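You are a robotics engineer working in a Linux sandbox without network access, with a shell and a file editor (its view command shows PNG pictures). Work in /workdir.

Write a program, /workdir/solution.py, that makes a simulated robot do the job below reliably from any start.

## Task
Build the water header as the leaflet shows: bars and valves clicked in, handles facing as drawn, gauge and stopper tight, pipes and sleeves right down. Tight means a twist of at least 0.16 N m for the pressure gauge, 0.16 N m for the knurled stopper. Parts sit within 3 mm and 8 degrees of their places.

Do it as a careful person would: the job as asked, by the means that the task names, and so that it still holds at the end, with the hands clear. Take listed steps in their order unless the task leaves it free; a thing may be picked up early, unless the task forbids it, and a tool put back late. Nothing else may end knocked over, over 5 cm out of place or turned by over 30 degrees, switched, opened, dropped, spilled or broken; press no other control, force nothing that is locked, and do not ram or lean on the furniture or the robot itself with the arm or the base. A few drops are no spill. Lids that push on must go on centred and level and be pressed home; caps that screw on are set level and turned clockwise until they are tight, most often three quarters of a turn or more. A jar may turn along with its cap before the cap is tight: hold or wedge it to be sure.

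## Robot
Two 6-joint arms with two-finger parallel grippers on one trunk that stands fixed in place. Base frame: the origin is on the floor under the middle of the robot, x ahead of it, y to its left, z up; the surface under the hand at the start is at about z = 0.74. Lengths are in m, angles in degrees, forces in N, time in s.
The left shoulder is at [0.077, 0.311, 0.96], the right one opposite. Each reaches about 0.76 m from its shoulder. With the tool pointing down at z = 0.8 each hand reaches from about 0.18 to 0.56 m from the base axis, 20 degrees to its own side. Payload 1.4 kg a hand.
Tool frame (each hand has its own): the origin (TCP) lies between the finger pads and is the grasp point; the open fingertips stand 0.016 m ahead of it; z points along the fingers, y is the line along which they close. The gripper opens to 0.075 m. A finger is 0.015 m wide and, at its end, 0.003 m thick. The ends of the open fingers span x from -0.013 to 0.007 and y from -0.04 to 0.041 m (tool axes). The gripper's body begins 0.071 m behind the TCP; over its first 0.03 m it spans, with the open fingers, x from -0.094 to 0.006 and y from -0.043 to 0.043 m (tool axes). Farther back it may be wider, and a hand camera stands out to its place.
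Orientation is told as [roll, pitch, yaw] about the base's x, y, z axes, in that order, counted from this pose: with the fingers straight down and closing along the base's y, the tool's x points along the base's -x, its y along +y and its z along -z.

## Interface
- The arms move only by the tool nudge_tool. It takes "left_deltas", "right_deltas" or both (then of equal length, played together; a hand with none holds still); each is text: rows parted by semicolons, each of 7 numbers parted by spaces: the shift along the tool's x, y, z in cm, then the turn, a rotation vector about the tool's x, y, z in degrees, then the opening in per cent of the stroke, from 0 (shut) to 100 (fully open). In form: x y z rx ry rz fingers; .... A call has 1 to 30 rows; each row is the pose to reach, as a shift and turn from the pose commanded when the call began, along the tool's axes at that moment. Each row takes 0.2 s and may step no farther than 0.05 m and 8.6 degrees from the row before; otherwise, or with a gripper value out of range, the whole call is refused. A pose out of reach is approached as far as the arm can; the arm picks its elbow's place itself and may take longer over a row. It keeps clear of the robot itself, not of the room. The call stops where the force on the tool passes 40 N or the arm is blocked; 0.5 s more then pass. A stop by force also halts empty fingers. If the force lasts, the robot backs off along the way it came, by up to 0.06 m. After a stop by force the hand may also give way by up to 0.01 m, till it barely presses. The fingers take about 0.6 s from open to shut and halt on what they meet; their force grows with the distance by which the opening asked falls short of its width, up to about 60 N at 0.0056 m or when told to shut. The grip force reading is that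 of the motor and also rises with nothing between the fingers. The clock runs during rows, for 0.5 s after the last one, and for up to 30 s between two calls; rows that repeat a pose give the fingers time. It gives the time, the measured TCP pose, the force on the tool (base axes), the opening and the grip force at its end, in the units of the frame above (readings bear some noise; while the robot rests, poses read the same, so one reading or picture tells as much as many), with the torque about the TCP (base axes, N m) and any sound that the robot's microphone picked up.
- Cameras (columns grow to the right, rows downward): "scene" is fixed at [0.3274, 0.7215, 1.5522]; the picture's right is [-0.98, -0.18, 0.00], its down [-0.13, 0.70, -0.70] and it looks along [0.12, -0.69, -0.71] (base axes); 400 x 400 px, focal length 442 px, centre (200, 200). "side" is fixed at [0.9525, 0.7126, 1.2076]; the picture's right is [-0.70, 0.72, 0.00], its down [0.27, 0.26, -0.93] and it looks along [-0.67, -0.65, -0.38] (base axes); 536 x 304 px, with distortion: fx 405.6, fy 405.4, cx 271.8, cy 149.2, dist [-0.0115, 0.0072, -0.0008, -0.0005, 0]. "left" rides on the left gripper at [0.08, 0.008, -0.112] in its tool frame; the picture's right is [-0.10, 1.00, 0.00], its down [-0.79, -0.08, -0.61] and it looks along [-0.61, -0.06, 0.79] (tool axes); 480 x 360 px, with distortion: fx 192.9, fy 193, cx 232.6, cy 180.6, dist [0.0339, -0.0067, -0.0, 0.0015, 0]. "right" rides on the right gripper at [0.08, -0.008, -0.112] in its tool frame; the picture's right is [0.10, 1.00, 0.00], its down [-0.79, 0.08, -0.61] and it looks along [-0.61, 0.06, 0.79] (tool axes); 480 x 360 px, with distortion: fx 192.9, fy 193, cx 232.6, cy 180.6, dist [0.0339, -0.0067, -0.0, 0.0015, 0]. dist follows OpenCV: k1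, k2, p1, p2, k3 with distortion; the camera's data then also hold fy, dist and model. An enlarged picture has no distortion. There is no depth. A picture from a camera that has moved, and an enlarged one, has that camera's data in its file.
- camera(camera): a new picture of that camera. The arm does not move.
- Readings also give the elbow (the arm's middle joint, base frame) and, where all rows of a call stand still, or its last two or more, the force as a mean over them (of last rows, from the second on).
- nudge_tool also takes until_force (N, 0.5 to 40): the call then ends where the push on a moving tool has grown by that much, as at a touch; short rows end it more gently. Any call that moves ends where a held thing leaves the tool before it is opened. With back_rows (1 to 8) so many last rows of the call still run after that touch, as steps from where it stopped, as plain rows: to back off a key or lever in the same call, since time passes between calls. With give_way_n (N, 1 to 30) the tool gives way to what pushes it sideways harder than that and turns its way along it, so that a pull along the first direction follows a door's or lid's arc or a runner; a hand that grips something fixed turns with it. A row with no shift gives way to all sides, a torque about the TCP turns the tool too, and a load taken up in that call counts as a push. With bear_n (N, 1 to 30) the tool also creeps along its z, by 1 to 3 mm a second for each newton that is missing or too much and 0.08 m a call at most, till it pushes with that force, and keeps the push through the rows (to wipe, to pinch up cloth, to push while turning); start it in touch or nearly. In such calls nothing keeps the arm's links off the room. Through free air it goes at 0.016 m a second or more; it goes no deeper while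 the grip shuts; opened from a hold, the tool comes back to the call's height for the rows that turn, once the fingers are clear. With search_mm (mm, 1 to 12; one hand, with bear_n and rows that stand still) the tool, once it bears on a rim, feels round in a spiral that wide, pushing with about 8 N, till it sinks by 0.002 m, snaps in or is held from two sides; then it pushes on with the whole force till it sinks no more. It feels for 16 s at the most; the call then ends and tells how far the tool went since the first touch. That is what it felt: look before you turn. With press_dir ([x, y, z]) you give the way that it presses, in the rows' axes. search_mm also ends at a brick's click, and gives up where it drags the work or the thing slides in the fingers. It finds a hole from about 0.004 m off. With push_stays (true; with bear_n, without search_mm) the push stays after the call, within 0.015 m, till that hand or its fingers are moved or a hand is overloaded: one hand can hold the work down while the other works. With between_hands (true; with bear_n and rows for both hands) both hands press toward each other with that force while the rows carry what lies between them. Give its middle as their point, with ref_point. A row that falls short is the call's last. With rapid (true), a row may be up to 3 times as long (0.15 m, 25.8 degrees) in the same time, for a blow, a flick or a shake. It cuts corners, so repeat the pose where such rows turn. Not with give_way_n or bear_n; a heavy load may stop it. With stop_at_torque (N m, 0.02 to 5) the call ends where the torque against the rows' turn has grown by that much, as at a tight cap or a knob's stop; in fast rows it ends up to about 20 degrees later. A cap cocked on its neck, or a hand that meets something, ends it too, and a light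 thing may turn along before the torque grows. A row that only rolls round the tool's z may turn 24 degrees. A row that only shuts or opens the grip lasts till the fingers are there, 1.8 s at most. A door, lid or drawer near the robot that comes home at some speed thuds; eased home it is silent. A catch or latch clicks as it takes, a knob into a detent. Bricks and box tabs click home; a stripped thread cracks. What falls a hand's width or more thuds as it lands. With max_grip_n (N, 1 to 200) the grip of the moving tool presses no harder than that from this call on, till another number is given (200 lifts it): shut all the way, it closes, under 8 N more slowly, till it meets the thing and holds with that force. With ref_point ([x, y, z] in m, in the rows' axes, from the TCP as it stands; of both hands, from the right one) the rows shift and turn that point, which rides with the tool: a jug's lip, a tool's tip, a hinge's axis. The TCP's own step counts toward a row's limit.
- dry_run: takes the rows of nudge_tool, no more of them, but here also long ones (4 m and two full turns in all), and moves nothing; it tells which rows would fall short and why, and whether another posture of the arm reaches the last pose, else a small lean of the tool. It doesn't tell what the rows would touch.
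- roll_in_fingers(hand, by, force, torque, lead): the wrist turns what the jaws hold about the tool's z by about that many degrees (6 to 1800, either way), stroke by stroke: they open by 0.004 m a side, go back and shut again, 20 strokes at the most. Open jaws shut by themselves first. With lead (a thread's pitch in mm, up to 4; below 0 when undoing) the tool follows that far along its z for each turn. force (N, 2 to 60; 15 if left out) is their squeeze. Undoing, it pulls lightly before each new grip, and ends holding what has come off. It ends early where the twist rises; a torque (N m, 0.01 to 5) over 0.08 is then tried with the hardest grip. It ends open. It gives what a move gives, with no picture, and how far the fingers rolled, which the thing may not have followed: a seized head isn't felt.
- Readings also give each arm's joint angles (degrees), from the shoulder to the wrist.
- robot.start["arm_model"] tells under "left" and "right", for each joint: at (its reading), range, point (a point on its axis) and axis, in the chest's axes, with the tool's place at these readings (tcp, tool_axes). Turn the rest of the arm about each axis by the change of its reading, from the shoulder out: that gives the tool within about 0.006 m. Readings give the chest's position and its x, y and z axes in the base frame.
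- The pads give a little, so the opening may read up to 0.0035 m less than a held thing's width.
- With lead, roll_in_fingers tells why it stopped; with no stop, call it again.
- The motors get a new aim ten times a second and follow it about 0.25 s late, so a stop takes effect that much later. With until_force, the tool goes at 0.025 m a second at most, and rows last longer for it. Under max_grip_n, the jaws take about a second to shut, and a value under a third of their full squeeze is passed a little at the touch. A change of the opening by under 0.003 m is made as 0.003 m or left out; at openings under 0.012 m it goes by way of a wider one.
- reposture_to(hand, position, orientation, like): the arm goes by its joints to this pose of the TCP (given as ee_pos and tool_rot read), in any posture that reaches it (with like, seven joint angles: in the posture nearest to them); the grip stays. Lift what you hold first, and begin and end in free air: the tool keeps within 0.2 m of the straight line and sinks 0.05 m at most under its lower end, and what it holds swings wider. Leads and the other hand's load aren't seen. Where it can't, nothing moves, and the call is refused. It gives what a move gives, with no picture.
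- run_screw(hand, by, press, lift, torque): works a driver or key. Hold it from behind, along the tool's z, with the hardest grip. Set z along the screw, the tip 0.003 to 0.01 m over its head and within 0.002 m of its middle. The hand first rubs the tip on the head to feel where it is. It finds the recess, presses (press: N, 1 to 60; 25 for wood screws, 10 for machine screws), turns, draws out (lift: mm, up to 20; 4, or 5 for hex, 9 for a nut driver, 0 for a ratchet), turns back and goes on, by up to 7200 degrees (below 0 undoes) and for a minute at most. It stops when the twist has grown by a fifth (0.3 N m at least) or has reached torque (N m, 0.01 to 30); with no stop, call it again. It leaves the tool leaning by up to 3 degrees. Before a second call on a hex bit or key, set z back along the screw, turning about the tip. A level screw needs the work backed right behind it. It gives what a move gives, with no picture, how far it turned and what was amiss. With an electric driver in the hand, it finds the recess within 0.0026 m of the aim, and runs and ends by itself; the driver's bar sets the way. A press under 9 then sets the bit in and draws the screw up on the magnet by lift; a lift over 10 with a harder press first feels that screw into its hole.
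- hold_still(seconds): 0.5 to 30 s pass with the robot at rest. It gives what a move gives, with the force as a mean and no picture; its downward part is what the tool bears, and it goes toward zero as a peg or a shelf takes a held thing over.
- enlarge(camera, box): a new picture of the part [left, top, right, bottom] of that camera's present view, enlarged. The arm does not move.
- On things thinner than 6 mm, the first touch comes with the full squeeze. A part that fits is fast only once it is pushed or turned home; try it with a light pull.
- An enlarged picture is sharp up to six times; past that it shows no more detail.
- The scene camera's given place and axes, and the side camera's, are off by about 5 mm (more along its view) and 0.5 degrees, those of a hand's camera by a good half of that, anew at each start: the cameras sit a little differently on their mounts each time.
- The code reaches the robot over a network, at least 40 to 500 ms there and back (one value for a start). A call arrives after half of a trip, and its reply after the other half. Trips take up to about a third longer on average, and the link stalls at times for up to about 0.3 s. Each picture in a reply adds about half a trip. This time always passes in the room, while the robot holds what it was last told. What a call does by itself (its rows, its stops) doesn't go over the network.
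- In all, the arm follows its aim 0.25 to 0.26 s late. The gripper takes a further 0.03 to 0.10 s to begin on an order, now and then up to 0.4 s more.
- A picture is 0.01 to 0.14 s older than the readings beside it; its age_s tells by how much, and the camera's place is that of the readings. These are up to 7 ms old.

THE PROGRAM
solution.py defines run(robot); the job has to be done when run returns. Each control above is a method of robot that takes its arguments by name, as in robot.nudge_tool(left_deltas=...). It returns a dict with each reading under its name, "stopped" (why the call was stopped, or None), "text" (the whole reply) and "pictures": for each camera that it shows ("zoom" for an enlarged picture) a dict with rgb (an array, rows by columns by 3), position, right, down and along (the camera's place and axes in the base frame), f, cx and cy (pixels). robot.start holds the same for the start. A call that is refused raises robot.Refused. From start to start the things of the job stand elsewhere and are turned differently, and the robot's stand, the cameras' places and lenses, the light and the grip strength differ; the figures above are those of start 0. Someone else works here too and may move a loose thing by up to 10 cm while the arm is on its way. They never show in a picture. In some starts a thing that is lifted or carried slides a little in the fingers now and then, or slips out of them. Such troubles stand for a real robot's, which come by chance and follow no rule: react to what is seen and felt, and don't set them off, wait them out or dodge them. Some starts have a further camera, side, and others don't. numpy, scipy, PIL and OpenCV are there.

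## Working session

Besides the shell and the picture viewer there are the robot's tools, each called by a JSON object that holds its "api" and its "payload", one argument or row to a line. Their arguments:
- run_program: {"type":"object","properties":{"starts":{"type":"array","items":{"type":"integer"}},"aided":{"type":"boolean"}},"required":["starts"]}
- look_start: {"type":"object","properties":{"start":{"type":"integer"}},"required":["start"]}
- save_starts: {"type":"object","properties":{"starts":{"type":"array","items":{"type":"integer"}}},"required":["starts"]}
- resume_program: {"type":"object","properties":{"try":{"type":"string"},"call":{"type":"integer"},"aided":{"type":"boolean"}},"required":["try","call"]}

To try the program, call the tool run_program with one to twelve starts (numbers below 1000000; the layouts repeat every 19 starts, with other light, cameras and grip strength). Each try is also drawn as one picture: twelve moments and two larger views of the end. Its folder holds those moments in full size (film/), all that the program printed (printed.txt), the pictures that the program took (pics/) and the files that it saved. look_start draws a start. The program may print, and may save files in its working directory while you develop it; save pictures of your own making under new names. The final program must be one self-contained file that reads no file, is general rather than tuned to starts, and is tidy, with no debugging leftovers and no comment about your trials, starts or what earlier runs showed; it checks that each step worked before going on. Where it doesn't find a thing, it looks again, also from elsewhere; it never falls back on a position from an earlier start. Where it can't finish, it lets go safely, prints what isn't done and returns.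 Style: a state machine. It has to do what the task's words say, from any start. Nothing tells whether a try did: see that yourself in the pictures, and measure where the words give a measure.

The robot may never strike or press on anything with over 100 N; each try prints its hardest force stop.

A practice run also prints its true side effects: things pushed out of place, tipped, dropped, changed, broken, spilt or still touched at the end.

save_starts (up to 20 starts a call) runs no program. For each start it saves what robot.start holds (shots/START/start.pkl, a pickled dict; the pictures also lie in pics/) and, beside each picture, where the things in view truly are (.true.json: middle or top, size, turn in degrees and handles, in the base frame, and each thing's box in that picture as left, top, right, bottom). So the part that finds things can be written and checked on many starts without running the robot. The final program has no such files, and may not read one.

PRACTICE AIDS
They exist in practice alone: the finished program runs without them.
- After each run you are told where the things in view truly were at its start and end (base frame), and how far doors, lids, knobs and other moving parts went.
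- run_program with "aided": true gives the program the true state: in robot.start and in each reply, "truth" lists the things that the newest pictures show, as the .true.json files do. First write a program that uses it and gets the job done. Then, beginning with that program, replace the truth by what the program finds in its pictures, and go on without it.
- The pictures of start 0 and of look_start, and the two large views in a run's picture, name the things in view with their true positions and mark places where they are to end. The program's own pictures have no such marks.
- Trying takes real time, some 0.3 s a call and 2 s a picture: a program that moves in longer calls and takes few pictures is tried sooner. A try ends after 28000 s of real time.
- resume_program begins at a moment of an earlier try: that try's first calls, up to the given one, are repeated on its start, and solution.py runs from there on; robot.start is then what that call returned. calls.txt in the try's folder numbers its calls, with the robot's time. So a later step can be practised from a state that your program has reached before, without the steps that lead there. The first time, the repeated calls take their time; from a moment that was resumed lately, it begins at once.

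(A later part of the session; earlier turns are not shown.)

```bash
cd /workdir && cat src/40_plan.py src/45_cell.py exp/s17.py exp/sk.py debug.py dev.py build.py L
```

```text
# ---------------------------------------------------------------- ways and grasps

def clearances(arm, frames, opening, scene, load=None):
    """For each tool frame, the least room between the arm and the scene (30 mm at most)."""
    out = [np.zeros(0)]
    for start in range(0, len(frames), 200):
        points, radii = arm.probes(frames[start:start + 200], opening, load)
        wide = radii > 10 * MM
        out.append(np.minimum((scene.distance(points[:, wide], 0.075) - radii[wide]).min(1),
                              (scene.distance(points[:, ~wide], 0.034) - radii[~wide]).min(1)))
    return np.minimum(np.concatenate(out), 0.03)


class Router:
    """Finds a path of joint readings that keeps an arm and its load clear of a scene."""

    ROOM = 22 * MM

    def __init__(self, arm, scene):
        self.arm, self.scene, self.load = arm, scene, arm.load()
        self.opening = max(arm.width, arm.opening)

    def room(self, path):
        return clearances(self.arm, self.arm.model.frame(path), self.opening, self.scene, self.load)

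    def raised(self, q, height):
        """The highest of a few poses straight above q that is within reach."""
        frames = shifted(self.arm.model.frame(q), np.outer([1, 0.7, 0.4], height * Z))
        return next((p for p in self.arm.model.joints(frames) if slack(p) > 2 * DEG), q)

    def leg(self, a, b):
        frames = tool_frame(self.arm.hand, np.linspace(a, b, 9))
        steps = difference(frames[1:], frames[:-1])
        length = np.maximum(norm(steps[:, :3]), 0.3 * norm(steps[:, 3:])).sum()
        return np.linspace(a, b, int(length / 0.011) + 2)[1:]

    def candidates(self, start, goal):
        yield []
        for first, second in ((0.04, 0.04), (0.09, 0.04), (0.04, 0.09), (0.1, 0.1), (0.17, 0.17)):
            yield [self.raised(start, first), self.raised(goal, second)]
        for i in range(40):
            ends = [self.raised(q, RNG.uniform(0.02, 0.12)) for q in (start, goal)]
            middle = np.mean(ends, 0) - np.array([0, 15, 0, 0, 0, 0]) * DEG + RNG.normal(size=6) * (8 + i / 2) * DEG
            if slack(middle) > 3 * DEG:
                yield [ends[0], middle, ends[1]]

    def route(self, start, goal):
        ends = self.room(np.array([start, goal]))
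        best, least = None, 12 * MM
        for stops in self.candidates(start, goal):
            stops = [start] + stops + [goal]
            path = np.vstack([self.leg(a, b) for a, b in zip(stops, stops[1:])])
            index = np.arange(len(path))
            needed = np.minimum(self.ROOM, np.minimum(ends[0] + 2 * MM * index, ends[1] + 2 * MM * index[::-1]) - MM)
            room = self.room(path)
            lack = (needed - room).max()
            if lack < least and (room > np.minimum(needed, 8 * MM) - 2 * MM).all():
                best, least = self.thinned(path, room), lack
            if least <= 0:
                break
        return best

    @staticmethod
    def thinned(path, room):
        """Fewer, longer rows where there is room; short ones near things and at the end."""
        chosen = [len(path) - 1]
        while chosen[-1] > 0:
            near = room[max(chosen[-1] - 6, 0):chosen[-1] + 4].min()
            chosen.append(max(chosen[-1] - int(np.clip(near / (7 * MM), 1, min(4, len(chosen)))), 0))
        return path[chosen[::-1]]


JAW_ROOM, BACK_OFF = 16 * MM, 35 * MM


def grasp_costs(arm, frame, grips, chosen, scene, lift):
    """What it costs to hold a part at a frame by each of the chosen grips; infinite where it can't be done."""
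    costs, rows = np.full(len(grips.cost), np.inf), np.nonzero(chosen)[0]
    tools = frame @ grips.frames[rows]
    backed = tools @ pose(-BACK_OFF * Z)
    free = np.min([slack(arm.model.joints(f)) for f in (tools, backed, shifted(tools, lift * Z))], 0)
    keep = (free > 4 * DEG) & (tools[:, 2, 2] < 0.3)
    for width in np.unique(grips.width[rows[keep]]):
        some = np.nonzero(keep & (grips.width[rows] == width))[0]
        room = clearances(arm, tools[some], width + JAW_ROOM, scene)
        some, room = some[room > 0], room[room > 0]
        room = np.minimum(room, clearances(arm, backed[some], width + JAW_ROOM, scene))
        cost = (np.clip(1 - room / (9 * MM), 0, 1) ** 2 * 4 + np.clip(1 - free[some] / (20 * DEG), 0, 1) ** 2 * 3
                + 0.8 * (1 + tools[some, 2, 2]) + 0.3 * abs(arm.model.joints(tools[some])[:, 4:]).sum(1))
        costs[rows[some]] = np.where(room > 0, cost, np.inf)
    return costs


# ---------------------------------------------------------------- moving and looking

class Setback(Exception):
    """A step went wrong in a way that a new attempt may mend."""


class Cell:
    """The robot's two arms, and what is known of the things round them."""

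    def __init__(self, robot):
        self.robot = robot
        self.arms = [Arm(hand, robot.start) for hand in HANDS]
        self.bench = Body("bench", BENCH_TOP, pose(BENCH_Z * Z))
        self.things = [self.bench, Body("trunk", TRUNK, pose())]
        self.stopped, self.text = None, ""

    def other(self, arm):
        return self.arms[arm is self.arms[0]]

    def obstacles(self, arm, without=(), with_other=True):
        bodies = [b for b in self.things if b is not arm.held and b not in without]
        return Scene(bodies + (self.other(arm).bodies if with_other else []))

    # ---- moving

    def call(self, control, **arguments):
        reply = getattr(self.robot, control)(**arguments)
        for arm in self.arms:
            arm.read(reply)
        self.stopped, self.text = reply["stopped"], reply["text"]

    def command(self, arm, poses, **options):
        """Plays commanded poses. After a stop, or a control that steers by itself, the arm's aim isn't known."""
        poses = arm.paced(poses)
        for start in range(0, len(poses), 30):
            part = poses[start:start + 30]
            self.call("nudge_tool", **{arm.hand + "_deltas": arm.rows(part)}, **options)
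            arm.sent = part[-1]
            if self.stopped or "bear_n" in options:
                arm.sent, arm.astray = arm.reading, True
            if self.stopped:
                return

    def strive(self, arm, aims, **options):
        """Plays aims for the joints."""
        self.command(arm, tool_frame(arm.hand, np.clip(aims, LOWEST - 2 * DEG * np.eye(6)[2], HIGHEST)), **options)

    def follow(self, arm, path, free=True, **options):
        """Moves along a path of joint readings; free tells that nothing is touched at its end."""
        aims, start = arm.aims(path), arm.q
        self.strive(arm, np.vstack([aims, aims[-1]]), **options)
        if free and not self.stopped:
            arm.learn_lag(aims[-1], start if len(path) < 4 else path[-4])

    def glide(self, arm, *frames, step=12 * MM, **options):
        """Moves the true hand in straight lines through frames."""
        path, last = [], arm.frame
        for frame in frames:
            gap = difference(frame, last)
            count = int(max(norm(gap[:3]), 0.2 * norm(gap[3:])) / step) + 1
            path.extend(blend(last, frame, np.arange(1, count + 1) / count))
            last = frame
        self.follow(arm, arm.model.joints(np.array(path)), **options)

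    def grip(self, arm, opening, force=200):
        arm.opening = opening
        self.command(arm, [arm.sent], max_grip_n=force)

    def regain_aim(self, arm):
        """Gives the arm an absolute aim where it stands."""
        angles = Rotation.from_matrix(arm.reading[:3, :3] @ DOWN).as_euler("xyz", degrees=True)
        aim = arm.reading
        self.call("reposture_to", hand=arm.hand, position=aim[:3, 3].tolist(), orientation=angles.tolist())
        arm.sent, arm.astray = aim, False

    def travel(self, arm, frame):
        """Moves the hand to a frame by a way that keeps clear of everything."""
        if arm.astray:
            self.regain_aim(arm)
        path = Router(arm, self.obstacles(arm)).route(arm.q, arm.model.joints(frame))
        if path is None:
            raise Setback("no free way for the %s arm" % arm.hand)
        self.follow(arm, path)
        if self.stopped:
            raise Setback("the %s arm was stopped on its way" % arm.hand)

    # ---- looking

    def snap(self, arm, box=None):
        if box is None:
            picture = self.robot.camera(camera=arm.hand)["pictures"][arm.hand]
        else:
            picture = self.robot.enlarge(camera=arm.hand, box=box)["pictures"]["zoom"]
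        view = View(picture, arm.palm)
        arm.take(view.frame @ inverse(CAMERA[arm.hand]))
        view.on_mount, view.frame = arm.camera, arm.frame @ arm.camera
        return view

    def fit(self, views, searches=1, wanted=None):
        """Fits the hands and the things to views, and keeps what is learnt."""
        before = [(arm.palm.middle, arm.frame) for arm in self.arms]
        for arm in self.arms:
            arm.model.loosen(0.3)
            arm.palm.cov = arm.model.doubt(arm.q)
        for view in views:
            view.frame = view.mount.frame @ view.on_mount
        bodies = self.things + [body for arm in self.arms for body in arm.bodies]
        fit = Fit(views, bodies, self.things if wanted is None else wanted).run(searches).commit()
        for arm, (middle, frame) in zip(self.arms, before):
            if arm.palm in fit.slots:
                if arm.held:
                    arm.hold(arm.held)
                arm.model.learn(arm.q, np.r_[arm.palm.middle - middle, difference(arm.frame, frame)[3:]], arm.palm.cov)
                arm.arrange(arm.model.frame(arm.q))
        return fit

    def look(self, arm, points=None, searches=1):
        """Takes a picture with a hand's camera, and an enlarged one of some points."""
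        view = self.snap(arm)
        self.fit([view], searches)
        box = None if points is None else view.box_round(points)
        if box:
            self.fit([self.snap(arm, box)], 0)
        return view

    def calibrate_camera(self, arm, views):
        """Finds where the camera sits on the hand, from views of the fingers at several openings."""
        mount = Body("camera", CAMERA_BOX, CAMERA[arm.hand] @ pose(-CAMERA_BOX.middle), doubt(3, 4.5, 0.25, 0.25))
        for searches in (2, 0):
            for view, width in views:
                fingers = [Body("finger", FINGERS[side], pose(side * width / 2 * Y)) for side in (-1, 1)]
                view.mount, view.frame = mount, mount.frame @ pose(CAMERA_BOX.middle)
                Fit([view], fingers + [Body("palm", PALM, pose())]).run(searches).commit()
                mount.cov = mount.cov * 1.5
                searches = 0
        arm.camera = view.frame
        return min(finger.support for finger in fingers)


import json
def yawed(x,y,z,a): return pose([x,y,z],turn(Z*a*DEG))
def truth_frame(shape,c,yaw):
    R=turn(Z*(yaw+90)*DEG); return pose(np.array(c)-R@shape.middle,R)
def scene17():
    B=[Body('board',BOARD,yawed(.5504,.0845,.74,0))]
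    T=yawed(.4665,-.231,.74,-1.4); B.append(Body('tray',PARTS_TRAY,T,doubt(1,.01,.01,.5)))
    B.append(Body('ptray',PIPE_TRAY,yawed(.4678,.4263,.74,7.5),doubt(3,.01,.01,1)))
    for t in json.load(open('/workdir/shots/17/pics/000_scene.true.json'))['things']:
        n=t['name']; col=RED if('red' in n or 'hot' in n) else BLUE
        s=PIPES[col] if 'pipe' in n else SLEEVE if 'sleeve' in n else BARS[col] if 'bar' in n else VALVES[col]
        F=truth_frame(s,t['centre'],t['yaw'])
        if 'cold' in n: R=F[:3,:3]@turn(Y*-90*DEG); F=pose(np.array(t['centre'])-R@s.middle,R)
        B.append(Body(n,s,F,doubt(.5,.1,.1,.5)))
    B.append(Body('gauge',GAUGE,T@pose([.075,.05,.006]),doubt(2,1,1,1))); B.append(Body('stopper',STOPPER,T@pose([.075,-.05,.006]),doubt(2,1,1,1)))
    return B
def named(c,n): return [b for b in c.things if b.name==n]
def radial(h,p,tilt,d=0):
    return leaning(np.array(p,float),np.arctan2(p[1]-SHOULDER[h][1],p[0]-SHOULDER[h][0])+d*DEG,tilt*DEG)
def setup(robot):
    c=Cell(robot); c.things+=scene17()
    for arm in c.arms:
        s=1 if arm.hand=='left' else -1
        c.travel(arm,radial(arm.hand,[.42,s*.25,.97],15))
        V=[]
        for w in(.075,.035):
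            c.grip(arm,w); v=c.snap(arm,[130,100,340,258]); V.append((v,arm.width))
        log('camera',c.calibrate_camera(arm,V),fmt(difference(arm.camera,CAMERA[arm.hand])))
        c.grip(arm,.075); c.look(arm,None,3)
        for p,t,d in(([.52,s*.12+.03,.92],35,15),([.52,s*.3+.03,.92],30,-25)):
            c.travel(arm,radial(arm.hand,p,t,d)); c.look(arm)
        c.travel(arm,radial(arm.hand,[.3,s*.42,1.0],10))
    return c
def gripat(centre,az,tilt,depth,axes=np.eye(3)):
    return pose(np.array(centre)*MM,axes)@leaning(np.zeros(3),az*DEG,tilt*DEG)@pose(np.array([4-depth/4,0,-depth])*MM)
def around(b,r=.02): return b.middle+np.vstack([np.eye(3),-np.eye(3)])*r
def approach(c,arm,target,back,tol=(2,2),tries=3):
    bias=np.zeros(6)
    for i in range(tries):
        path=arm.model.joints(blend(arm.frame,target,np.array([.25,.5,.7,.85,.95,1])))
        c.follow(arm,path+bias*np.array([.3,.6,1,1,1,1])[:,None]); e=difference(arm.frame,target)
        log('approach',fmt(e),'dq',(arm.q-path[-1])/DEG)
        if norm(e[:2])<tol[0]*MM and abs(e[2])<tol[1]*MM: break
        if i<tries-1: bias+=.8*(path[-1]-arm.q); c.glide(arm,back)
def pick(c,arm,part,G,width,force=200,lift=.04,room=.018):
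    c.grip(arm,width+room)
    c.travel(arm,part.frame@G@pose(-.035*Z))
    part.cov=part.cov+doubt(1,.5,.5,1)
    c.look(arm,around(part,min(part.shape.size,.05)))
    T=part.frame@G; approach(c,arm,T,T@pose(-.03*Z))
    c.grip(arm,0,force); c.command(arm,[arm.sent]*2); log('gripped',arm.width,fmt(difference(arm.frame,T)))
    arm.hold(part); part.cov=doubt(1.5,1.5,2,2)
    c.glide(arm,shifted(arm.frame,lift*Z)); c.look(arm,around(part,min(part.shape.size,.05)))
    log('grasp vs plan',fmt(difference(arm.grasp,G)),'F',arm.force)
def err(arm,goal): return fmt(difference(arm.held.frame,goal))
def push(c,arm,point,forces,goal=None):
    for F in forces:
        q=arm.q+arm.strain(arm.q,-F*Z,carry(inverse(arm.frame),point)); T=tool_frame(arm.hand,q)
        c.command(arm,list(blend(arm.sent,T,np.array([.35,.7,1,1,1]))))
        log('push',F,'F',arm.force,desc(arm.frame),err(arm,goal) if goal is not None else '',c.stopped)
        if c.stopped or 'heard' in c.text: break
def relax(c,arm): c.command(arm,list(blend(arm.sent,arm.reading,np.array([.35,.7,1,1]))))
def lags(arm): return (joint_angles(arm.hand,arm.sent)-arm.q-arm.droop(arm.q))/DEG
GAIN=np.array([1.0,1,.8,1.0,1.4,1.4])
def rest(arm): return arm.q+arm.lag.mean(0)+arm.droop(arm.q)
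def tap(c,arm,dq):
    if not hasattr(arm,'thr'): arm.thr=np.array([[.6,2.5,1.5,1.6,1.4,1.4]]*2)*DEG
    side=(dq>0).astype(int); J=np.arange(6); q=arm.q; s=np.sign(dq)
    base=rest(arm); c.strive(arm,np.array([base+s*(arm.thr[side,J]+GAIN*abs(dq)),base+dq]))
    got=arm.q-q
    arm.thr[side,J]+=abs(s)*np.clip(.7*GAIN*(abs(dq)-s*got)+.15*DEG*(s*got<.3*abs(dq)),-.4*DEG,.35*DEG)
    log('   tap',dq/DEG,'got',got/DEG)
def landing(arm,entry,W):
    """joint changes that put the held part at entry"""
    G=inverse(arm.grasp); free=[0,1,3,4,5]; q=arm.q.copy()
    for it in range(3):
        F=arm.model.frame(q)@G; J=(difference(arm.model.frame(q+1e-5*np.eye(6))@G,F)/1e-5)[free]*W
        q[free]+=np.linalg.solve(J@J.T+np.diag(np.array([.004,0,.004,.008,.008])**2),J@(difference(entry,F)*W)-np.array([.004,0,.004,.008,.008])**2*(q-arm.q)[free])
    p=arm.q.copy()
    for it in range(3):
        F=arm.model.frame(p)@G; p[1]+=(entry-F)[2,3]/((arm.model.frame(p+1e-5*np.eye(6)[1])@G-F)[2,3]/1e-5)
    return q-arm.q,difference(arm.model.frame(p)@G,entry),p
def line_up(c,arm,entry,W,tol,n=10):
    for i in range(n):
        dq,e,p=landing(arm,entry,W); log('line',fmt(e),'height %.1f'%((arm.held.frame-entry)[2,3]/MM))
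        if norm(e[:2])+W[5]*abs(e[5])<tol: return True
        dq[1]=0; dq[abs(dq)<np.array([.03,0,0,.06,.12,.15])*DEG]=0
        tap(c,arm,np.clip(dq,-1.2*DEG,1.2*DEG))
def drop(c,arm,entry,W,depth):
    dq,e,p=landing(arm,shifted(entry,-depth*Z),W); base=rest(arm); d=np.eye(6)[1]*(p-arm.q)
    lag=np.eye(6)[1]*(arm.lag[1]-arm.lag[0])/2
    c.strive(arm,np.array([base+lag+d*s for s in(.25,.5,.75,1,1)])); log('dropped',err(arm,entry),arm.force,lags(arm))
def shove(arm,F,point):
    out=unit((point-SHOULDER[arm.hand])*[1,1,0]); P=carry(inverse(arm.frame),point)
    for r in np.arange(0,.7,.05):
        dq=arm.strain(arm.q,F*(r*out-Z),P)
        if abs(dq[3:]).max()<7*DEG: break
    return dq
def push(c,arm,point,forces,goal=None,part=None):
    for F in forces:
        T=tool_frame(arm.hand,arm.q+shove(arm,F,point))
        c.command(arm,list(blend(arm.sent,T,np.array([.5,1,1,1]))))
        log('push',F,'F',arm.force,desc(arm.frame),err(arm,goal) if goal is not None else '',c.stopped)
        if c.stopped or 'heard' in c.text: break
def truth(n): return [t for t in DBG.truth if t['name']==n]

def settle(c,arm,T,tol=(1.2,1.2),n=6):
    W=np.array([1,1,1,.02,.02,.02]); lam=np.array([.004,.004,.05,.004,.012,.012])**2
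    for i in range(n):
        e=difference(T,arm.frame); log('settle',fmt(-e))
        if norm(e[:2])<tol[0]*MM and abs(e[2])<tol[1]*MM: return
        J=difference(arm.model.frame(arm.q+1e-5*np.eye(6)),arm.frame)/1e-5*W
        dq=np.linalg.solve(J@J.T+np.diag(lam),J@(e*W)); dq[abs(dq)<np.array([.03,.06,.3,.1,.2,.3])*DEG]=0
        tap(c,arm,np.clip(dq,-1.2*DEG,1.2*DEG))
def pick(c,arm,part,G,width,force=200,lift=.04,room=.018,weight=.4):
    c.grip(arm,width+room)
    c.travel(arm,part.frame@G@pose(-.035*Z))
    part.cov=part.cov+doubt(1,.1,.1,1)
    c.look(arm,around(part,min(part.shape.size,.05)))
    T=part.frame@G; c.glide(arm,shifted(T,.001*Z),step=.008); settle(c,arm,T)
    c.grip(arm,0,force); c.command(arm,[arm.sent]); log('gripped',arm.width,fmt(difference(arm.frame,T)))
    arm.hold(part); part.cov=doubt(1,.7,1.5,1.5); arm.weight=weight
    c.glide(arm,shifted(arm.frame,lift*Z)); c.look(arm,around(part,min(part.shape.size,.05)))
    log('grasp vs plan',fmt(difference(arm.grasp,G)),'F',arm.force)
def release(c,arm,back=.04):
    c.grip(arm,arm.width+.014); arm.let_go(); c.glide(arm,arm.frame@pose(-back*Z))
def watch_pose(c,arm,point,eye0,n=3000):
    az=RNG.uniform(-np.pi,np.pi,n); tilt=RNG.uniform(35,88,n)*DEG; d=RNG.uniform(.17,.36,n)
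    T=leaning(np.zeros(3),az,tilt)@pose(np.zeros(3),turn(np.outer(RNG.normal(size=n)*30*DEG,Z)))
    ray=T[:,:3,:3]@unit(np.array([-.25,0,1])); T[:,:3,3]=point-ray*d[:,None]-T[:,:3,:3]@arm.camera[:3,3]
    q=arm.model.joints(T); cross=abs(np.cross(ray,unit((point-eye0)*[1,1,0]))[:,2])
    cost=np.where(slack(q)>8*DEG,d/.15+3*(1-cross)+.3*abs(q[:,4:]).sum(1),np.inf); best=np.argsort(cost)[:150]; best=best[np.isfinite(cost[best])]
    sc=c.obstacles(arm); room=clearances(arm,T[best],.075,sc)
    for i in best[room>.025]:
        eye=point-ray[i]*d[i]; depth=sc.cast(eye,unit(point+np.array([[0,0,.005],[0,0,-.005],[0,0,0]])-eye))[0]
        if depth.min()>d[i]-.02: log('watch',desc(T[i]),'d',d[i],'cross',cross[i]); return T[i]
def stereo(c,L,R,zoom,loose):
    views=[]
    for a in(L,R):
        v=c.snap(a); views+=[v,c.snap(a,v.box_round(zoom))]
    for a in c.arms: a.palm.cov=a.model.doubt(a.q)+doubt(1,1,.2,.2)
    for b in loose: b.cov=doubt(1.5,1,1.5,1.5)
    F=Fit(views,c.things+L.bodies[:3]+R.bodies[:3],c.things).run(1,3)
    for v,o in zip(views,F.outlines): DBG.fits+=1; cv2.imwrite('st%d.jpg'%DBG.fits,draw(v,o))

def upgrade(c):
    for a in c.arms:
        m=a.model; k=np.r_[0:21,27:39]; n=Calibration(a.hand); n.state[k]=m.state; n.cov[np.ix_(k,k)]=m.cov; a.model=n
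        if hasattr(a,'thr'): del a.thr
def stereo(c,L,R,zoom,wide=False):
    views=[]
    for a in(L,R):
        if wide: v=c.snap(a); views.append(v); a.lens=v
        a.lens.frame=a.frame@a.camera; views.append(c.snap(a,a.lens.box_round(zoom)))
    c.fit(views,int(wide))
def insert(c,L,R,part,base,mouth,name,tol=.0004,off=np.zeros(3)):
    W=np.array([1,1,1,.025,.025,.0])
    def entry():
        F=base.frame@mouth; return shifted(pose(F[:3,3],turn_onto(part.frame[:3,2],F[:3,2])@part.frame[:3,:3]),off)
    zoom=carry(base.frame@mouth,np.vstack([np.eye(3),-np.eye(3)])*.025)
    c.travel(L,shifted(base.frame@mouth,.03*Z)@L.grasp); c.look(L)
    c.travel(R,watch_pose(c,R,zoom.mean(0),(L.frame@L.camera)[:3,3])); c.look(R)
    c.glide(L,shifted(entry(),[.002,0,.008])@L.grasp,step=.007)
    part.cov=part.cov+doubt(1.5,.7,1.5,.1); base.cov=base.cov+doubt(1,.5,1.5,.5)
    stereo(c,L,R,zoom,True); checkpoint(c,name+'hover')
    for i in range(4):
        line_up(c,L,entry(),W,tol); stereo(c,L,R,zoom); e=landing(L,entry(),W)[1]; log('check',fmt(e))
        if norm(e[:2])<tol*1.3: break
    checkpoint(c,name+'lined')
    drop(c,L,entry(),W,.007); stereo(c,L,R,zoom); log('seen',err(L,entry())); checkpoint(c,name+'dropped')
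# ---- development only
import pickle, time, os, traceback
np.set_printoptions(precision=2,suppress=True,linewidth=200)
class DBG: calls=0; t0=time.time(); fits=0; simt=0; pics=True; truth=None; file=None
def log(*a):
    if DBG.file is None: DBG.file=open('log.txt','a')
    print('[%d %.0fs r%.0f]'%(DBG.calls,DBG.simt,time.time()-DBG.t0),*a,file=DBG.file,flush=True)
def fmt(d): return '%s mm %s deg'%((d[:3]/MM).round(1),(d[3:]/DEG).round(1))
def desc(T):
    z=T[:3,2]; return 'at %s az %.0f tilt %.0f'%((T[:3,3]/MM).round(1),np.arctan2(z[1],z[0])/DEG,np.arccos(np.clip(-z[2],-1,1))/DEG)
class Proxy:
    def __init__(s,r): s.r=r; s.start=r.start; s.Refused=r.Refused; DBG.truth=r.start.get('truth'); s.last=r.start
    def __getattr__(s,n):
        f=getattr(s.r,n)
        def g(**k):
            DBG.calls+=1
            r=f(**k); DBG.simt=r.get('time_s',DBG.simt)
            if 'truth' in r: DBG.truth=r['truth']
            if n not in('camera','enlarge'):
                s.last=r; h=k.get('hand') or ('left' if 'left_deltas' in k else 'right')
                extra=[l for l in r['text'].split('\n') if l and not l.startswith(('left_','right_','chest','time_s','truth','stops so far')) and 'joints allow' not in l]
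                o={a:b for a,b in k.items() if 'deltas' not in a and a not in('position','orientation','hand')}
                if set(o)-{'max_grip_n'} or extra or DBG.verbose: log('   call',n,h,o,'F',r[h+'_ft_force'],'w',r[h+'_gripper_width'],'|',' / '.join(extra)[:500])
            return r
        return g
DBG.verbose=False
def draw(view,outline,k=1,text=''):
    im=cv2.resize(np.clip(view.rgb[...,::-1],0,255).astype('u1'),None,fx=k,fy=k,interpolation=cv2.INTER_CUBIC)
    for p,s in zip((outline.pixels+.5)*k-.5,getattr(outline,'share',np.ones(len(outline.points)))):
        cv2.circle(im,(int(p[0]*16),int(p[1]*16)),10,(0,255,0) if s>.4 else (255,0,255),-1,cv2.LINE_AA,4)
    cv2.putText(im,text,(3,12),0,.42,(255,255,0)); return im
_fit=Cell.fit
def _dfit(self,views,*a,**k):
    T=[x.frame for x in self.arms]; t=time.time(); f=_fit(self,views,*a,**k); out=[]
    for i,(view,o) in enumerate(zip(views,f.outlines)):
        if DBG.pics:
            os.makedirs('fit',exist_ok=True); cv2.imwrite('fit/%04d_%d.jpg'%(DBG.calls,i),draw(view,o,1,''))
        out.append('%.2f/%d'%((o.share*o.length).sum()/(o.length.sum()+1e-9),len(o.points)))
    log('   fit',*[x.hand[0]+' '+fmt(difference(x.frame,t0))+(' held %.2f'%x.held.support if x.held else '') for x,t0 in zip(self.arms,T) if x.palm in f.slots],'sup',*out,'%.1fs'%(time.time()-t))
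    return f
Cell.fit=_dfit
def _named():
    out={}
    for n,v in list(globals().items()):
        if isinstance(v,(Shape,type)) and not n.startswith('_'): out[n]=v
        elif isinstance(v,dict) and n.isupper(): out.update({(n,k):x for k,x in v.items() if isinstance(x,Shape) and not isinstance(k,Shape)})
        elif isinstance(v,list) and n.isupper(): out.update({(n,k):x for k,x in enumerate(v) if isinstance(x,Shape)})
    return out
def checkpoint(obj,name):
    ids={id(v):k for k,v in _named().items()}
    class P(pickle.Pickler):
        def persistent_id(s,o): return 'robot' if isinstance(o,Proxy) else ids.get(id(o))
    os.makedirs('ck',exist_ok=True)
    P(open('ck/%04d_%s.pkl'%(DBG.calls,name),'wb')).dump((obj,DBG.calls)); log('checkpoint',name)
def restore(f,robot=None):
    names=_named()
    class U(pickle.Unpickler):
        def persistent_load(s,k): return robot if k=='robot' else names[k]
    obj,DBG.calls=U(open(f,'rb')).load(); return obj
"""dev helpers: exec(open('/workdir/dev.py').read())"""
import glob, json, pickle, os, time, sys
for _f in sorted(glob.glob('/workdir/src/*.py')): exec(compile(open(_f).read(),_f,'exec'))
np.set_printoptions(precision=2,suppress=True,linewidth=170)
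def load_pic(f):
    c=json.load(open(f[:-4]+'.json')); c['rgb']=cv2.imread(f)[...,::-1]; return c
def draw(view,bodies,k=1,outline=None,text=''):
    im=cv2.resize(np.clip(view.rgb[...,::-1],0,255).astype('u1'),None,fx=k,fy=k,interpolation=cv2.INTER_CUBIC)
    o=outline or Outline(view,Scene(bodies),np.ones(len(bodies),bool))
    sh=getattr(o,'share',np.ones(len(o.points)))
    for p,s in zip((o.pixels+.5)*k-.5,sh):
        cv2.circle(im,(int(p[0]*16),int(p[1]*16)),10,(0,255,0) if s>.4 else (255,0,255),-1,cv2.LINE_AA,4)
    cv2.putText(im,text,(3,12),0,.42,(255,255,0))
    return im
def sheet(ims,cols,out='/workdir/tmp/m.png'):
    h=max(i.shape[0] for i in ims); w=max(i.shape[1] for i in ims); M=np.zeros((-(-len(ims)//cols)*h,cols*w,3),'u1')
    for k,i in enumerate(ims): r,c=divmod(k,cols); M[r*h:r*h+i.shape[0],c*w:c*w+i.shape[1]]=i
    cv2.imwrite(out,M)
"""build.py [extra.py ...] -> solution.py = src/*.py (+ debug + extras)"""
import sys, glob
parts=[open(f).read().rstrip('\n') for f in sorted(glob.glob('/workdir/src/*.py'))]
if len(sys.argv)>1:
    parts.append(open('/workdir/debug.py').read())
    parts+=[open(f).read() for f in sys.argv[1:] if f!='-']
s='\n\n\n'.join(parts)+'\n'
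compile(s,'solution.py','exec'); open('/workdir/solution.py','w').write(s); print(len(s.splitlines()),'lines')
#!/bin/bash
cut -c1-${2:-230} /workdir/runs/$1*/log.txt | grep -v "call .* {} F.*| *\(.* joints allow a turn[^/]*\)\?$" | sed 's/[a-z]* joints allow a turn.*\]//'
```

```bash
cd /workdir && for i in 1 2 3 4 5 6 7 8 9 10 11; do echo "== e$i"; cat exp/e$i.py; done; ls runs; ls runs/022_start17 runs/022_start17/ck; ls shots/0 shots/0/pics
```

```text
== e1
def run(robot):
    robot=Proxy(robot); DBG.verbose=True
    c=setup(robot); checkpoint(c,'setup'); arm=c.arms[0]
    for P,tilt in(([.555,.085,.80],35),([.48,.1,.80],10)):
        c.travel(arm,radial('left',np.array(P)+[0,0,.05],tilt)); c.grip(arm,0)
        T=radial('left',P,tilt); c.glide(arm,T); c.look(arm)
        log('before',desc(arm.frame),arm.q/DEG)
        for dz in(-.02,-.025,-.03,-.035,-.04,-.045,-.05,-.06,-.07,-.08):
            q=arm.model.joints(shifted(T,dz*Z)); c.command(arm,[tool_frame('left',q)]*3)
            m=arm.frame; st=c.stopped
            v=c.snap(arm); arm.palm.cov=doubt(2,2,1,1); f=Fit([v],c.things+arm.bodies[:3],c.things[:1]).run(1); true=arm.frame; arm.arrange(m)
            log('dz',dz,'model',desc(m),'true-model',fmt(difference(true,m)),'cmd-meas',(q-arm.q)/DEG,'F',arm.force,robot.last['left_torque'])
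            if st: break
        c.regain_aim(arm); c.glide(arm,shifted(T,.06*Z))
== e2
def run(robot):
    robot=Proxy(robot); DBG.verbose=True
    c=restore('/workdir/runs/012_start17/ck/0026_setup.pkl',robot); arm=c.arms[0]; board=named(c,'board')[0]
    bar=named(c,'hot water bar')[0]; goal=board.frame@pose(np.array([BAR_ROW[RED],0,BAR_SEAT[RED]+13.5])*MM)
    G=gripat((0,10,25),-8,37,9)
    log(arm.model.joints(bar.frame@G)/DEG,arm.model.joints(goal@G)/DEG,clearances(arm,np.array([bar.frame@G,goal@G]),.04,c.obstacles(arm,[bar])))
    pick(c,arm,bar,G,.023,lift=.05); checkpoint(c,'held')
    c.travel(arm,shifted(goal,.04*Z)@arm.grasp); bar.cov=doubt(1,1,1,1); c.look(arm); c.look(arm); log('above',err(arm,goal)); checkpoint(c,'above')
    for k in range(3):
        c.glide(arm,shifted(goal,.045*Z)@arm.grasp)
        c.glide(arm,shifted(goal,.012*Z)@arm.grasp,step=.005); log('down',err(arm,goal),arm.force)
        if difference(bar.frame,goal)[2]<.016: break
    c.look(arm); log('seen',err(arm,goal))
    push(c,arm,bar.middle,[4,8,12,16,20,25,30],goal); relax(c,arm); c.look(arm); log('seen',err(arm,goal))
    c.grip(arm,.04); arm.let_go(); c.glide(arm,arm.frame@pose(-.05*Z)); bar.cov=doubt(1,2,1,1); c.look(arm); log('end',fmt(difference(bar.frame,goal))); checkpoint(c,'end')
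== e3
def run(robot):
    robot=Proxy(robot); DBG.verbose=True
    c=restore('/workdir/runs/012_start17/ck/0026_setup.pkl',robot); arm=c.arms[0]; c.grip(arm,0)
    for P,tilt,ratio in(([.57,.085,.768],35,0),([.57,.085,.768],35,.25),([.57,.085,.768],35,.5),([.48,.1,.768],10,0)):
        T=radial('left',P,tilt); c.travel(arm,shifted(T,.04*Z)); c.glide(arm,shifted(T,-.003*Z))
        out=unit((T[:3,3]-SHOULDER['left'])*[1,1,0]); tip=carry(arm.frame,[0,0,.016])
        for F in (5,10,14,17,19,21,23,26,29,32,35,38):
            dq=arm.strain(F*(ratio*out-Z),tip); C=tool_frame('left',arm.q+dq)
            c.command(arm,list(blend(arm.sent,C,np.array([.5,1,1,1,1,1]))))
            d=difference(C,arm.reading)
            if not c.stopped: log(tilt,ratio,F,'dq',dq/DEG,'off %.0f mm %.1f deg'%(norm(d[:3])/MM,norm(d[3:])/DEG),'F',arm.force,desc(arm.frame))
            else: log(F,dq/DEG,c.text[-600:]); break
        else: relax(c,arm)
        c.glide(arm,shifted(T,.04*Z))
== e4
def lags(arm): return (joint_angles(arm.hand,arm.sent)-arm.q-arm.droop(arm.q))/DEG
def run(robot):
    robot=Proxy(robot)
    c=restore('/workdir/runs/013_start17/ck/0038_held.pkl',robot); arm=c.arms[0]; board=named(c,'board')[0]
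    for a in c.arms: a.lag=np.array([-DRAG,DRAG]); a.weight=0
    arm.weight=1; u=arm.droop(arm.q)/DEG; arm.weight=0; log('unit',u,'lags',lags(arm))
    arm.weight=4
    bar=arm.held; goal=board.frame@pose(np.array([BAR_ROW[RED],0,BAR_SEAT[RED]+13.5])*MM)
    c.travel(arm,shifted(goal,.07*Z)@arm.grasp); bar.cov=doubt(1,1,1,1); c.look(arm); log('above',err(arm,goal),lags(arm),arm.droop(arm.q)/DEG/4)
    for step in(5,3,8):
        c.glide(arm,shifted(goal,.075*Z)@arm.grasp); log('up',err(arm,goal),lags(arm))
        for h in np.arange(62,24,-step):
            q=arm.q; c.glide(arm,shifted(goal,h*MM*Z)@arm.grasp); log(h,err(arm,goal),'lag',lags(arm),'moved',(arm.q-q)/DEG)
== e5
def lags(arm): return (joint_angles(arm.hand,arm.sent)-arm.q-arm.droop(arm.q))/DEG
def run(robot):
    robot=Proxy(robot)
    c=restore('/workdir/runs/012_start17/ck/0026_setup.pkl',robot); arm=c.arms[0]
    for a in c.arms: a.lag=np.array([-DRAG,DRAG]); a.weight=0
    T=radial('left',[.58,.085,.88],35); c.travel(arm,T); q0=arm.q
    for j,amps in((3,np.arange(1.2,3.3,.3)),(2,np.arange(1.2,3.0,.3)),(4,np.arange(.8,2.1,.3))):
        for s in(1,-1):
            out=[]
            for A in amps:
                for rep in range(2):
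                    q=arm.q; e=np.eye(6)[j]*s*A*DEG
                    c.strive(arm,np.array([q+e,q])); d=(arm.q-q)/DEG; out.append('%.1f:%.2f(%.2f)'%(A,d[j],abs(np.delete(d,j)).max()))
                if abs(d[j])>.6: break
            log('j',j+1,s,*out)
== e6
def run(robot):
    robot=Proxy(robot)
    c=restore('/workdir/runs/013_start17/ck/0038_held.pkl',robot); arm=c.arms[0]; board=named(c,'board')[0]
    for a in c.arms: a.lag=np.array([-DRAG,DRAG]); a.weight=0
    arm.weight=3.5
    bar=arm.held; goal=board.frame@pose(np.array([BAR_ROW[RED],0,BAR_SEAT[RED]+13.5])*MM); entry=shifted(goal,.0185*Z)
    c.travel(arm,shifted(goal,.06*Z)@arm.grasp); bar.cov=doubt(1,1,1,1); c.look(arm)
    c.glide(arm,shifted(entry,[.003,0,.012])@arm.grasp,step=.007); c.look(arm); W=np.array([1,1,1,.04,.01,.08])
    line_up(c,arm,entry,W,.0007); bar.cov=doubt(1,1,1,1); c.look(arm); line_up(c,arm,entry,W,.0007)
    drop(c,arm,entry,W,.008); c.look(arm); log('seen',err(arm,goal)); checkpoint(c,'dropped')
    push(c,arm,bar.middle,[1,4,8,12,15],goal); relax(c,arm); bar.cov=doubt(1,1,1,1);c.look(arm); log('seen',err(arm,goal)); checkpoint(c,'pushed')
    c.grip(arm,.04); arm.let_go(); c.glide(arm,arm.frame@pose(-.05*Z)); bar.cov=doubt(1,2,1,1); c.look(arm); log('end',fmt(difference(bar.frame,goal))); checkpoint(c,'end')
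== e7
def run(robot):
    robot=Proxy(robot)
    c=restore('/workdir/runs/017_start17/ck/0064_end.pkl',robot); arm=c.arms[0]; board=named(c,'board')[0]; bar=named(c,'hot water bar')[0]
    c.grip(arm,0)
    for y in(-.015,.04,-.04):
        P=carry(bar.frame,[0,y,.0136]); T=radial('left',P,33)@pose([-.003,0,-.016])
        c.travel(arm,shifted(T,.03*Z)); c.glide(arm,shifted(T,-.003*Z),free=False)
        push(c,arm,P,[8,14,18,22,26,29]); log(c.text[-200:]); relax(c,arm); c.glide(arm,shifted(T,.03*Z)); bar.cov=doubt(1,2,1,1); c.look(arm); log(truth(bar.name)); checkpoint(c,'pressed')
== e8
def run(robot):
    robot=Proxy(robot)
    c=restore('/workdir/runs/018_start17/ck/0076_pressed.pkl',robot); L,R=c.arms; board=named(c,'board')[0]; bar=named(c,'hot water bar')[0]
    bar.frame=board.frame@pose(np.array([BAR_ROW[RED],0,BAR_SEAT[RED]+13.5])*MM); bar.cov=doubt(.3,.2,.2,.2)
    c.travel(L,radial('left',[.42,.3,.97],20))
    v=named(c,'red handled valve')[0]; G=gripat((0,0,41),5,25,3)
    pick(c,R,v,G,.023)
    st=yawed(.40,-.02,.74,0); c.travel(R,shifted(st,.03*Z)@R.grasp); c.look(R)
    c.glide(R,shifted(st,.002*Z)@R.grasp,step=.007); log('down',err(R,st)); c.glide(R,shifted(st,-.004*Z)@R.grasp,free=False); log('down',err(R,st),R.force)
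    relax(c,R); release(c,R); v.cov=doubt(2,1,3,3); c.look(R,around(v)); log('stood',fmt(difference(v.frame,st)))
    c.travel(R,radial('right',[.36,-.3,.97],20)); checkpoint(c,'stood')
    G=gripat((0,0,41),-25,35,3); pick(c,L,v,G,.023)
    goal=bar.frame@pose([0,.06,.015]); entry=shifted(goal,.013*Z)
    c.travel(L,shifted(entry,.035*Z)@L.grasp); c.look(L)
    c.glide(L,shifted(entry,[.002,0,.008])@L.grasp,step=.007); c.look(L,around(v)-[0,0,.02]); W=np.array([1,1,1,.025,.025,.01])
    line_up(c,L,entry,W,.0007); c.look(L,around(v)-[0,0,.02]); line_up(c,L,entry,W,.0007); checkpoint(c,'lined')
    drop(c,L,entry,W,.008); c.look(L); log('seen',err(L,goal)); checkpoint(c,'dropped')
    push(c,L,v.middle,[3,6,9,12,15,18,21,24,27],goal); relax(c,L); v.cov=doubt(1,1,1,1); c.look(L); log('seen',err(L,goal)); checkpoint(c,'pushed')
    release(c,L); v.cov=doubt(1,2,2,2); c.look(L,around(v)); log('end',fmt(difference(v.frame,goal))); checkpoint(c,'end')
== e9
def insert(c,L,v,goal,entry,name,forces):
    zoom=carry(entry,np.vstack([np.eye(3),-np.eye(3)])*.022)
    c.travel(L,shifted(entry,.035*Z)@L.grasp); c.look(L)
    c.glide(L,shifted(entry,[.002,0,.008])@L.grasp,step=.007); c.look(L,zoom); W=np.array([1,1,1,.025,.025,.0])
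    line_up(c,L,entry,W,.0005); c.look(L,zoom); line_up(c,L,entry,W,.0005); checkpoint(c,name+'lined')
    drop(c,L,entry,W,.008); c.look(L,zoom); log('seen',err(L,goal)); checkpoint(c,name+'dropped')
    push(c,L,v.middle,forces,goal); relax(c,L); v.cov=doubt(1,1,1,1); c.look(L); log('seen',err(L,goal)); checkpoint(c,name+'pushed')
def run(robot):
    robot=Proxy(robot)
    c=restore('/workdir/runs/019_start17/ck/0141_end.pkl',robot); L,R=c.arms; board=named(c,'board')[0]; bar=named(c,'hot water bar')[0]
    v=named(c,'red handled valve')[0]; v.frame=bar.frame@pose([0,.06,.015]); v.cov=doubt(.3,.2,.3,1)
    p=named(c,'red pipe stub')[1]; pick(c,L,p,gripat((0,0,40),-15,35,0),.0155,lift=.03,weight=.1)
    goal=v.frame@pose([0,0,.048]); entry=shifted(goal,.0194*Z)
    insert(c,L,p,goal,entry,'pipe',[3,6,9,12,15,18,21,24,27])
    release(c,L); p.cov=doubt(.5,2,1,1); c.look(L,around(p,.04)); log('end',fmt(difference(p.frame,goal))); checkpoint(c,'pipeend')
    s=named(c,'copper sleeve')[4]; pick(c,L,s,gripat((0,0,11.5),-42,35,9),.0185,lift=.03,weight=.1)
    goal=v.frame@pose([0,0,.048],turn(20*DEG*Z)); entry=shifted(goal,.08*Z)
    insert(c,L,s,goal,entry,'sleeve',[3,5])
== e10
def run(robot):
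    robot=Proxy(robot)
    c=restore('/workdir/runs/020_start17/ck/0166_pipelined.pkl',robot); L,R=c.arms
    v=named(c,'red handled valve')[0]; p=L.held
    goal=v.frame@pose([0,0,.048]); entry=shifted(goal,.0194*Z); zoom=carry(entry,np.vstack([np.eye(3),-np.eye(3)])*.022)
    c.travel(R,watch_pose(c,R,entry[:3,3],(L.frame@L.camera)[:3,3])); c.look(R)
    log('before',fmt(difference(p.frame,v.frame@pose([0,0,.0674]))),v.frame[:3,3]/MM)
    stereo(c,L,R,zoom,[p,v]); log('stereo',fmt(difference(p.frame,v.frame@pose([0,0,.0674]))),v.frame[:3,3]/MM)
    L.hold(p); checkpoint(c,'watch')
    drop(c,L,entry,np.array([1,1,1,.025,.025,.0]),.004)
    stereo(c,L,R,zoom,[p,v]); log('stereo',fmt(difference(p.frame,v.frame@pose([0,0,.0674]))),v.frame[:3,3]/MM)
    d=L.sent[:3,:3].T@-Z; q=L.frame
    c.command(L,[L.sent]*3,bear_n=12,search_mm=4,press_dir=d.tolist()); log(L.force,fmt(difference(L.frame,q)))
    stereo(c,L,R,zoom,[p,v]); log('stereo',fmt(difference(p.frame,v.frame@pose([0,0,.0674]))),v.frame[:3,3]/MM)
== e11
def run(robot):
    robot=Proxy(robot)
    c=restore('/workdir/runs/020_start17/ck/0166_pipelined.pkl',robot); upgrade(c); L,R=c.arms
    v=named(c,'red handled valve')[0]; p=L.held; log(truth(v.name))
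    insert(c,L,R,p,v,pose([0,0,.0674]),'pipe'); log('valve',fmt(difference(v.frame,pose())),truth(v.name))
    goal=v.frame@pose([0,0,.048])
    push(c,L,p.middle,[3,6,9,12,15,18,21,24],goal); relax(c,L); p.cov=doubt(1,2,1,.1); stereo(c,L,R,around(p,.04),True); log('seen',err(L,goal)); checkpoint(c,'pushed')
    if (p.frame-goal)[2,3]>.008: return
    release(c,L); c.travel(R,radial('right',[.36,-.35,.99],20)); checkpoint(c,'pipeend')
    s=named(c,'copper sleeve')[4]; pick(c,L,s,gripat((0,0,11.5),-42,35,9),.0185,lift=.03,weight=.1)
    insert(c,L,R,s,p,pose([0,0,.08],turn(-p.frame[1,0]*Z+20*DEG*Z)),'sleeve',.0003)
002_start0
003_start0
005_start0
005_start1
005_start2
005_start3
005_start4
005_start5
005_start6
005_start7
005_start8
005_start9
006_start10
006_start11
006_start12
006_start13
006_start14
006_start15
006_start16
006_start17
006_start18
007_start17
008_start17
009_start17
010_start17
011_start17
011_start36
011_start55
011_start74
012_start17
013_start17
014_start17
015_start17
016_start17
017_start17
018_start17
019_start17
020_start17
021_start17
022_start17
runs/022_start17:
calls.txt
ck
film
film.png
fit
log.txt
pics
printed.txt
solution.py

runs/022_start17/ck:
0175_pipehover.pkl
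0191_pipelined.pkl
0194_pipedropped.pkl
0207_pushed.pkl
0210_pipeend.pkl
0232_sleevehover.pkl
0250_sleevelined.pkl
0253_sleevedropped.pkl
shots/0:
pics
start.pkl

shots/0/pics:
000_left.json
000_left.png
000_left.true.json
000_right.json
000_right.png
000_right.true.json
000_scene.json
000_scene.png
000_scene.true.json
000_side.json
000_side.png
000_side.true.json
```

```bash
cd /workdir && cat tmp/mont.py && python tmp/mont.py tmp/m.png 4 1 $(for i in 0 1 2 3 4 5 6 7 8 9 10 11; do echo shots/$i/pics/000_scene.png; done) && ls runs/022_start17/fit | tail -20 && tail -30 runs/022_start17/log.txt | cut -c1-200
```

```text
import cv2, numpy as np, sys
def mont(files,out,cols=2,scale=1.0):
    ims=[cv2.imread(f) for f in files]
    ims=[cv2.resize(i,None,fx=scale,fy=scale,interpolation=cv2.INTER_CUBIC) for i in ims]
    h=max(i.shape[0] for i in ims); w=max(i.shape[1] for i in ims)
    rows=(len(ims)+cols-1)//cols
    M=np.zeros((rows*h,cols*w,3),np.uint8)
    for k,i in enumerate(ims):
        r,c=divmod(k,cols)
        M[r*h:r*h+i.shape[0],c*w:c*w+i.shape[1]]=i
        cv2.putText(M,files[k][-28:],(c*w+3,r*h+12),cv2.FONT_HERSHEY_SIMPLEX,0.4,(0,255,0),1)
    cv2.imwrite(out,M)
if __name__=='__main__':
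    mont(sys.argv[4:],sys.argv[1],int(sys.argv[2]),float(sys.argv[3]))
0207_0.jpg
0207_1.jpg
0207_2.jpg
0207_3.jpg
0213_0.jpg
0214_0.jpg
0222_0.jpg
0223_0.jpg
0225_0.jpg
0227_0.jpg
0232_0.jpg
0232_1.jpg
0232_2.jpg
0232_3.jpg
0244_0.jpg
0244_1.jpg
0250_0.jpg
0250_1.jpg
0253_0.jpg
0253_1.jpg
[236 282s r114] line [ 0.4  0.2 -0. ] mm [ 0.1  0.3 -0.4] deg height 14.2
[237 283s r115]    tap [0.   0.   0.   0.08 0.   0.  ] got [ 0.02 -0.19  0.35  0.14 -0.07 -0.04]
[237 283s r115] line [-1.1  1.   0. ] mm [ 0.2  0.6 -0.3] deg height 12.9
[238 284s r117]    tap [-0.05  0.    0.   -0.34  0.    0.  ] got [-0.01  0.07 -0.14 -0.33  0.03 -0.03]
[238 284s r117] line [ 0.7  0.4 -0. ] mm [ 0.1  0.2 -0.4] deg height 14.0
[239 285s r118]    tap [-0.04  0.    0.    0.13  0.    0.  ] got [-0.04  0.03  0.49  0.09  0.09  0.08]
[239 285s r118] line [-1.3  0.4  0. ] mm [ 0.1  0.5 -0.5] deg height 11.2
[240 286s r120]    tap [ 0.    0.    0.   -0.34  0.    0.  ] got [ 0.01 -0.08  0.15 -0.49 -0.13 -0.1 ]
[240 286s r120] line [ 0.4  0.3 -0. ] mm [ 0.1  0.1 -0.4] deg height 11.1
[241 288s r121]    tap [0.   0.   0.   0.08 0.   0.  ] got [ 0.    0.04 -0.08  0.05  0.    0.  ]
[241 288s r121] line [0.3 0.3 0. ] mm [ 0.1  0.2 -0.4] deg height 11.2
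[242 289s r122]    tap [0. 0. 0. 0. 0. 0.] got [ 0.01  0.04 -0.04  0.11  0.    0.02]
[244 289s r123]    fit l [ 0.5  1.2 -1.1] mm [ 0.  -0.1  0. ] deg held 0.96 r [-0.2 -0.4 -0.2] mm [ 0.   0.1 -0. ] deg sup 0.96/150 0.96/100 0.0s
[244 289s r123] check [ 0.8  1.4 -0. ] mm [ 0.  -0.2  0. ] deg
[244 289s r123] line [ 0.8  1.4 -0. ] mm [ 0.  -0.2  0. ] deg height 10.4
[245 290s r125]    tap [-0.15  0.    0.    0.1   0.    0.  ] got [-0.09 -0.17  0.32 -0.07 -0.01 -0.05]
[245 290s r125] line [ 0.4  0.8 -0. ] mm [-0.  -0.2 -0. ] deg height 9.3
[246 291s r126]    tap [-0.08  0.    0.    0.    0.    0.  ] got [0. 0. 0. 0. 0. 0.]
[246 291s r126] line [ 0.4  0.8 -0. ] mm [-0.  -0.2 -0. ] deg height 9.3
[247 292s r127]    tap [-0.08  0.    0.    0.    0.    0.  ] got [-0.13 -0.02  0.01  0.01 -0.02 -0.03]
[247 292s r127] line [-0.  -0.4 -0. ] mm [-0.  -0.2 -0.2] deg height 9.3
[248 293s r129]    tap [0.05 0.   0.   0.   0.   0.  ] got [ 0.06 -0.01  0.01 -0.    0.04  0.05]
[248 293s r129] line [ 0.  -0.1 -0. ] mm [-0.  -0.2 -0.2] deg height 9.3
[250 293s r130]    fit l [0.1 0.1 0.3] mm [-0.  -0.1 -0. ] deg held 0.97 r [-0.2 -0.2 -0.1] mm [ 0.   0.1 -0. ] deg sup 0.97/155 0.97/100 0.0s
[250 293s r130] check [ 0.1 -0.1 -0. ] mm [-0.  -0.3  0. ] deg
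[250 293s r130] checkpoint sleevelined
[251 295s r132] dropped [ 0.1 -0.5  2.3] mm [-0.1 -0.6 -0. ] deg [ 0.7 -0.1  2.4] [ 0.13  2.91 -0.79  0.68  0.16  0.13]
[253 295s r133]    fit l [ 0.1  0.1 -0.7] mm [ 0.  -0.1  0. ] deg held 0.92 r [-0.1 -0.1  0.1] mm [ 0.   0.1 -0. ] deg sup 0.96/123 0.91/79 0.0s
[253 295s r133] seen [ 0.4 -0.3  0.7] mm [ 0.1 -0.5  0. ] deg
[253 295s r133] checkpoint sleevedropped
```

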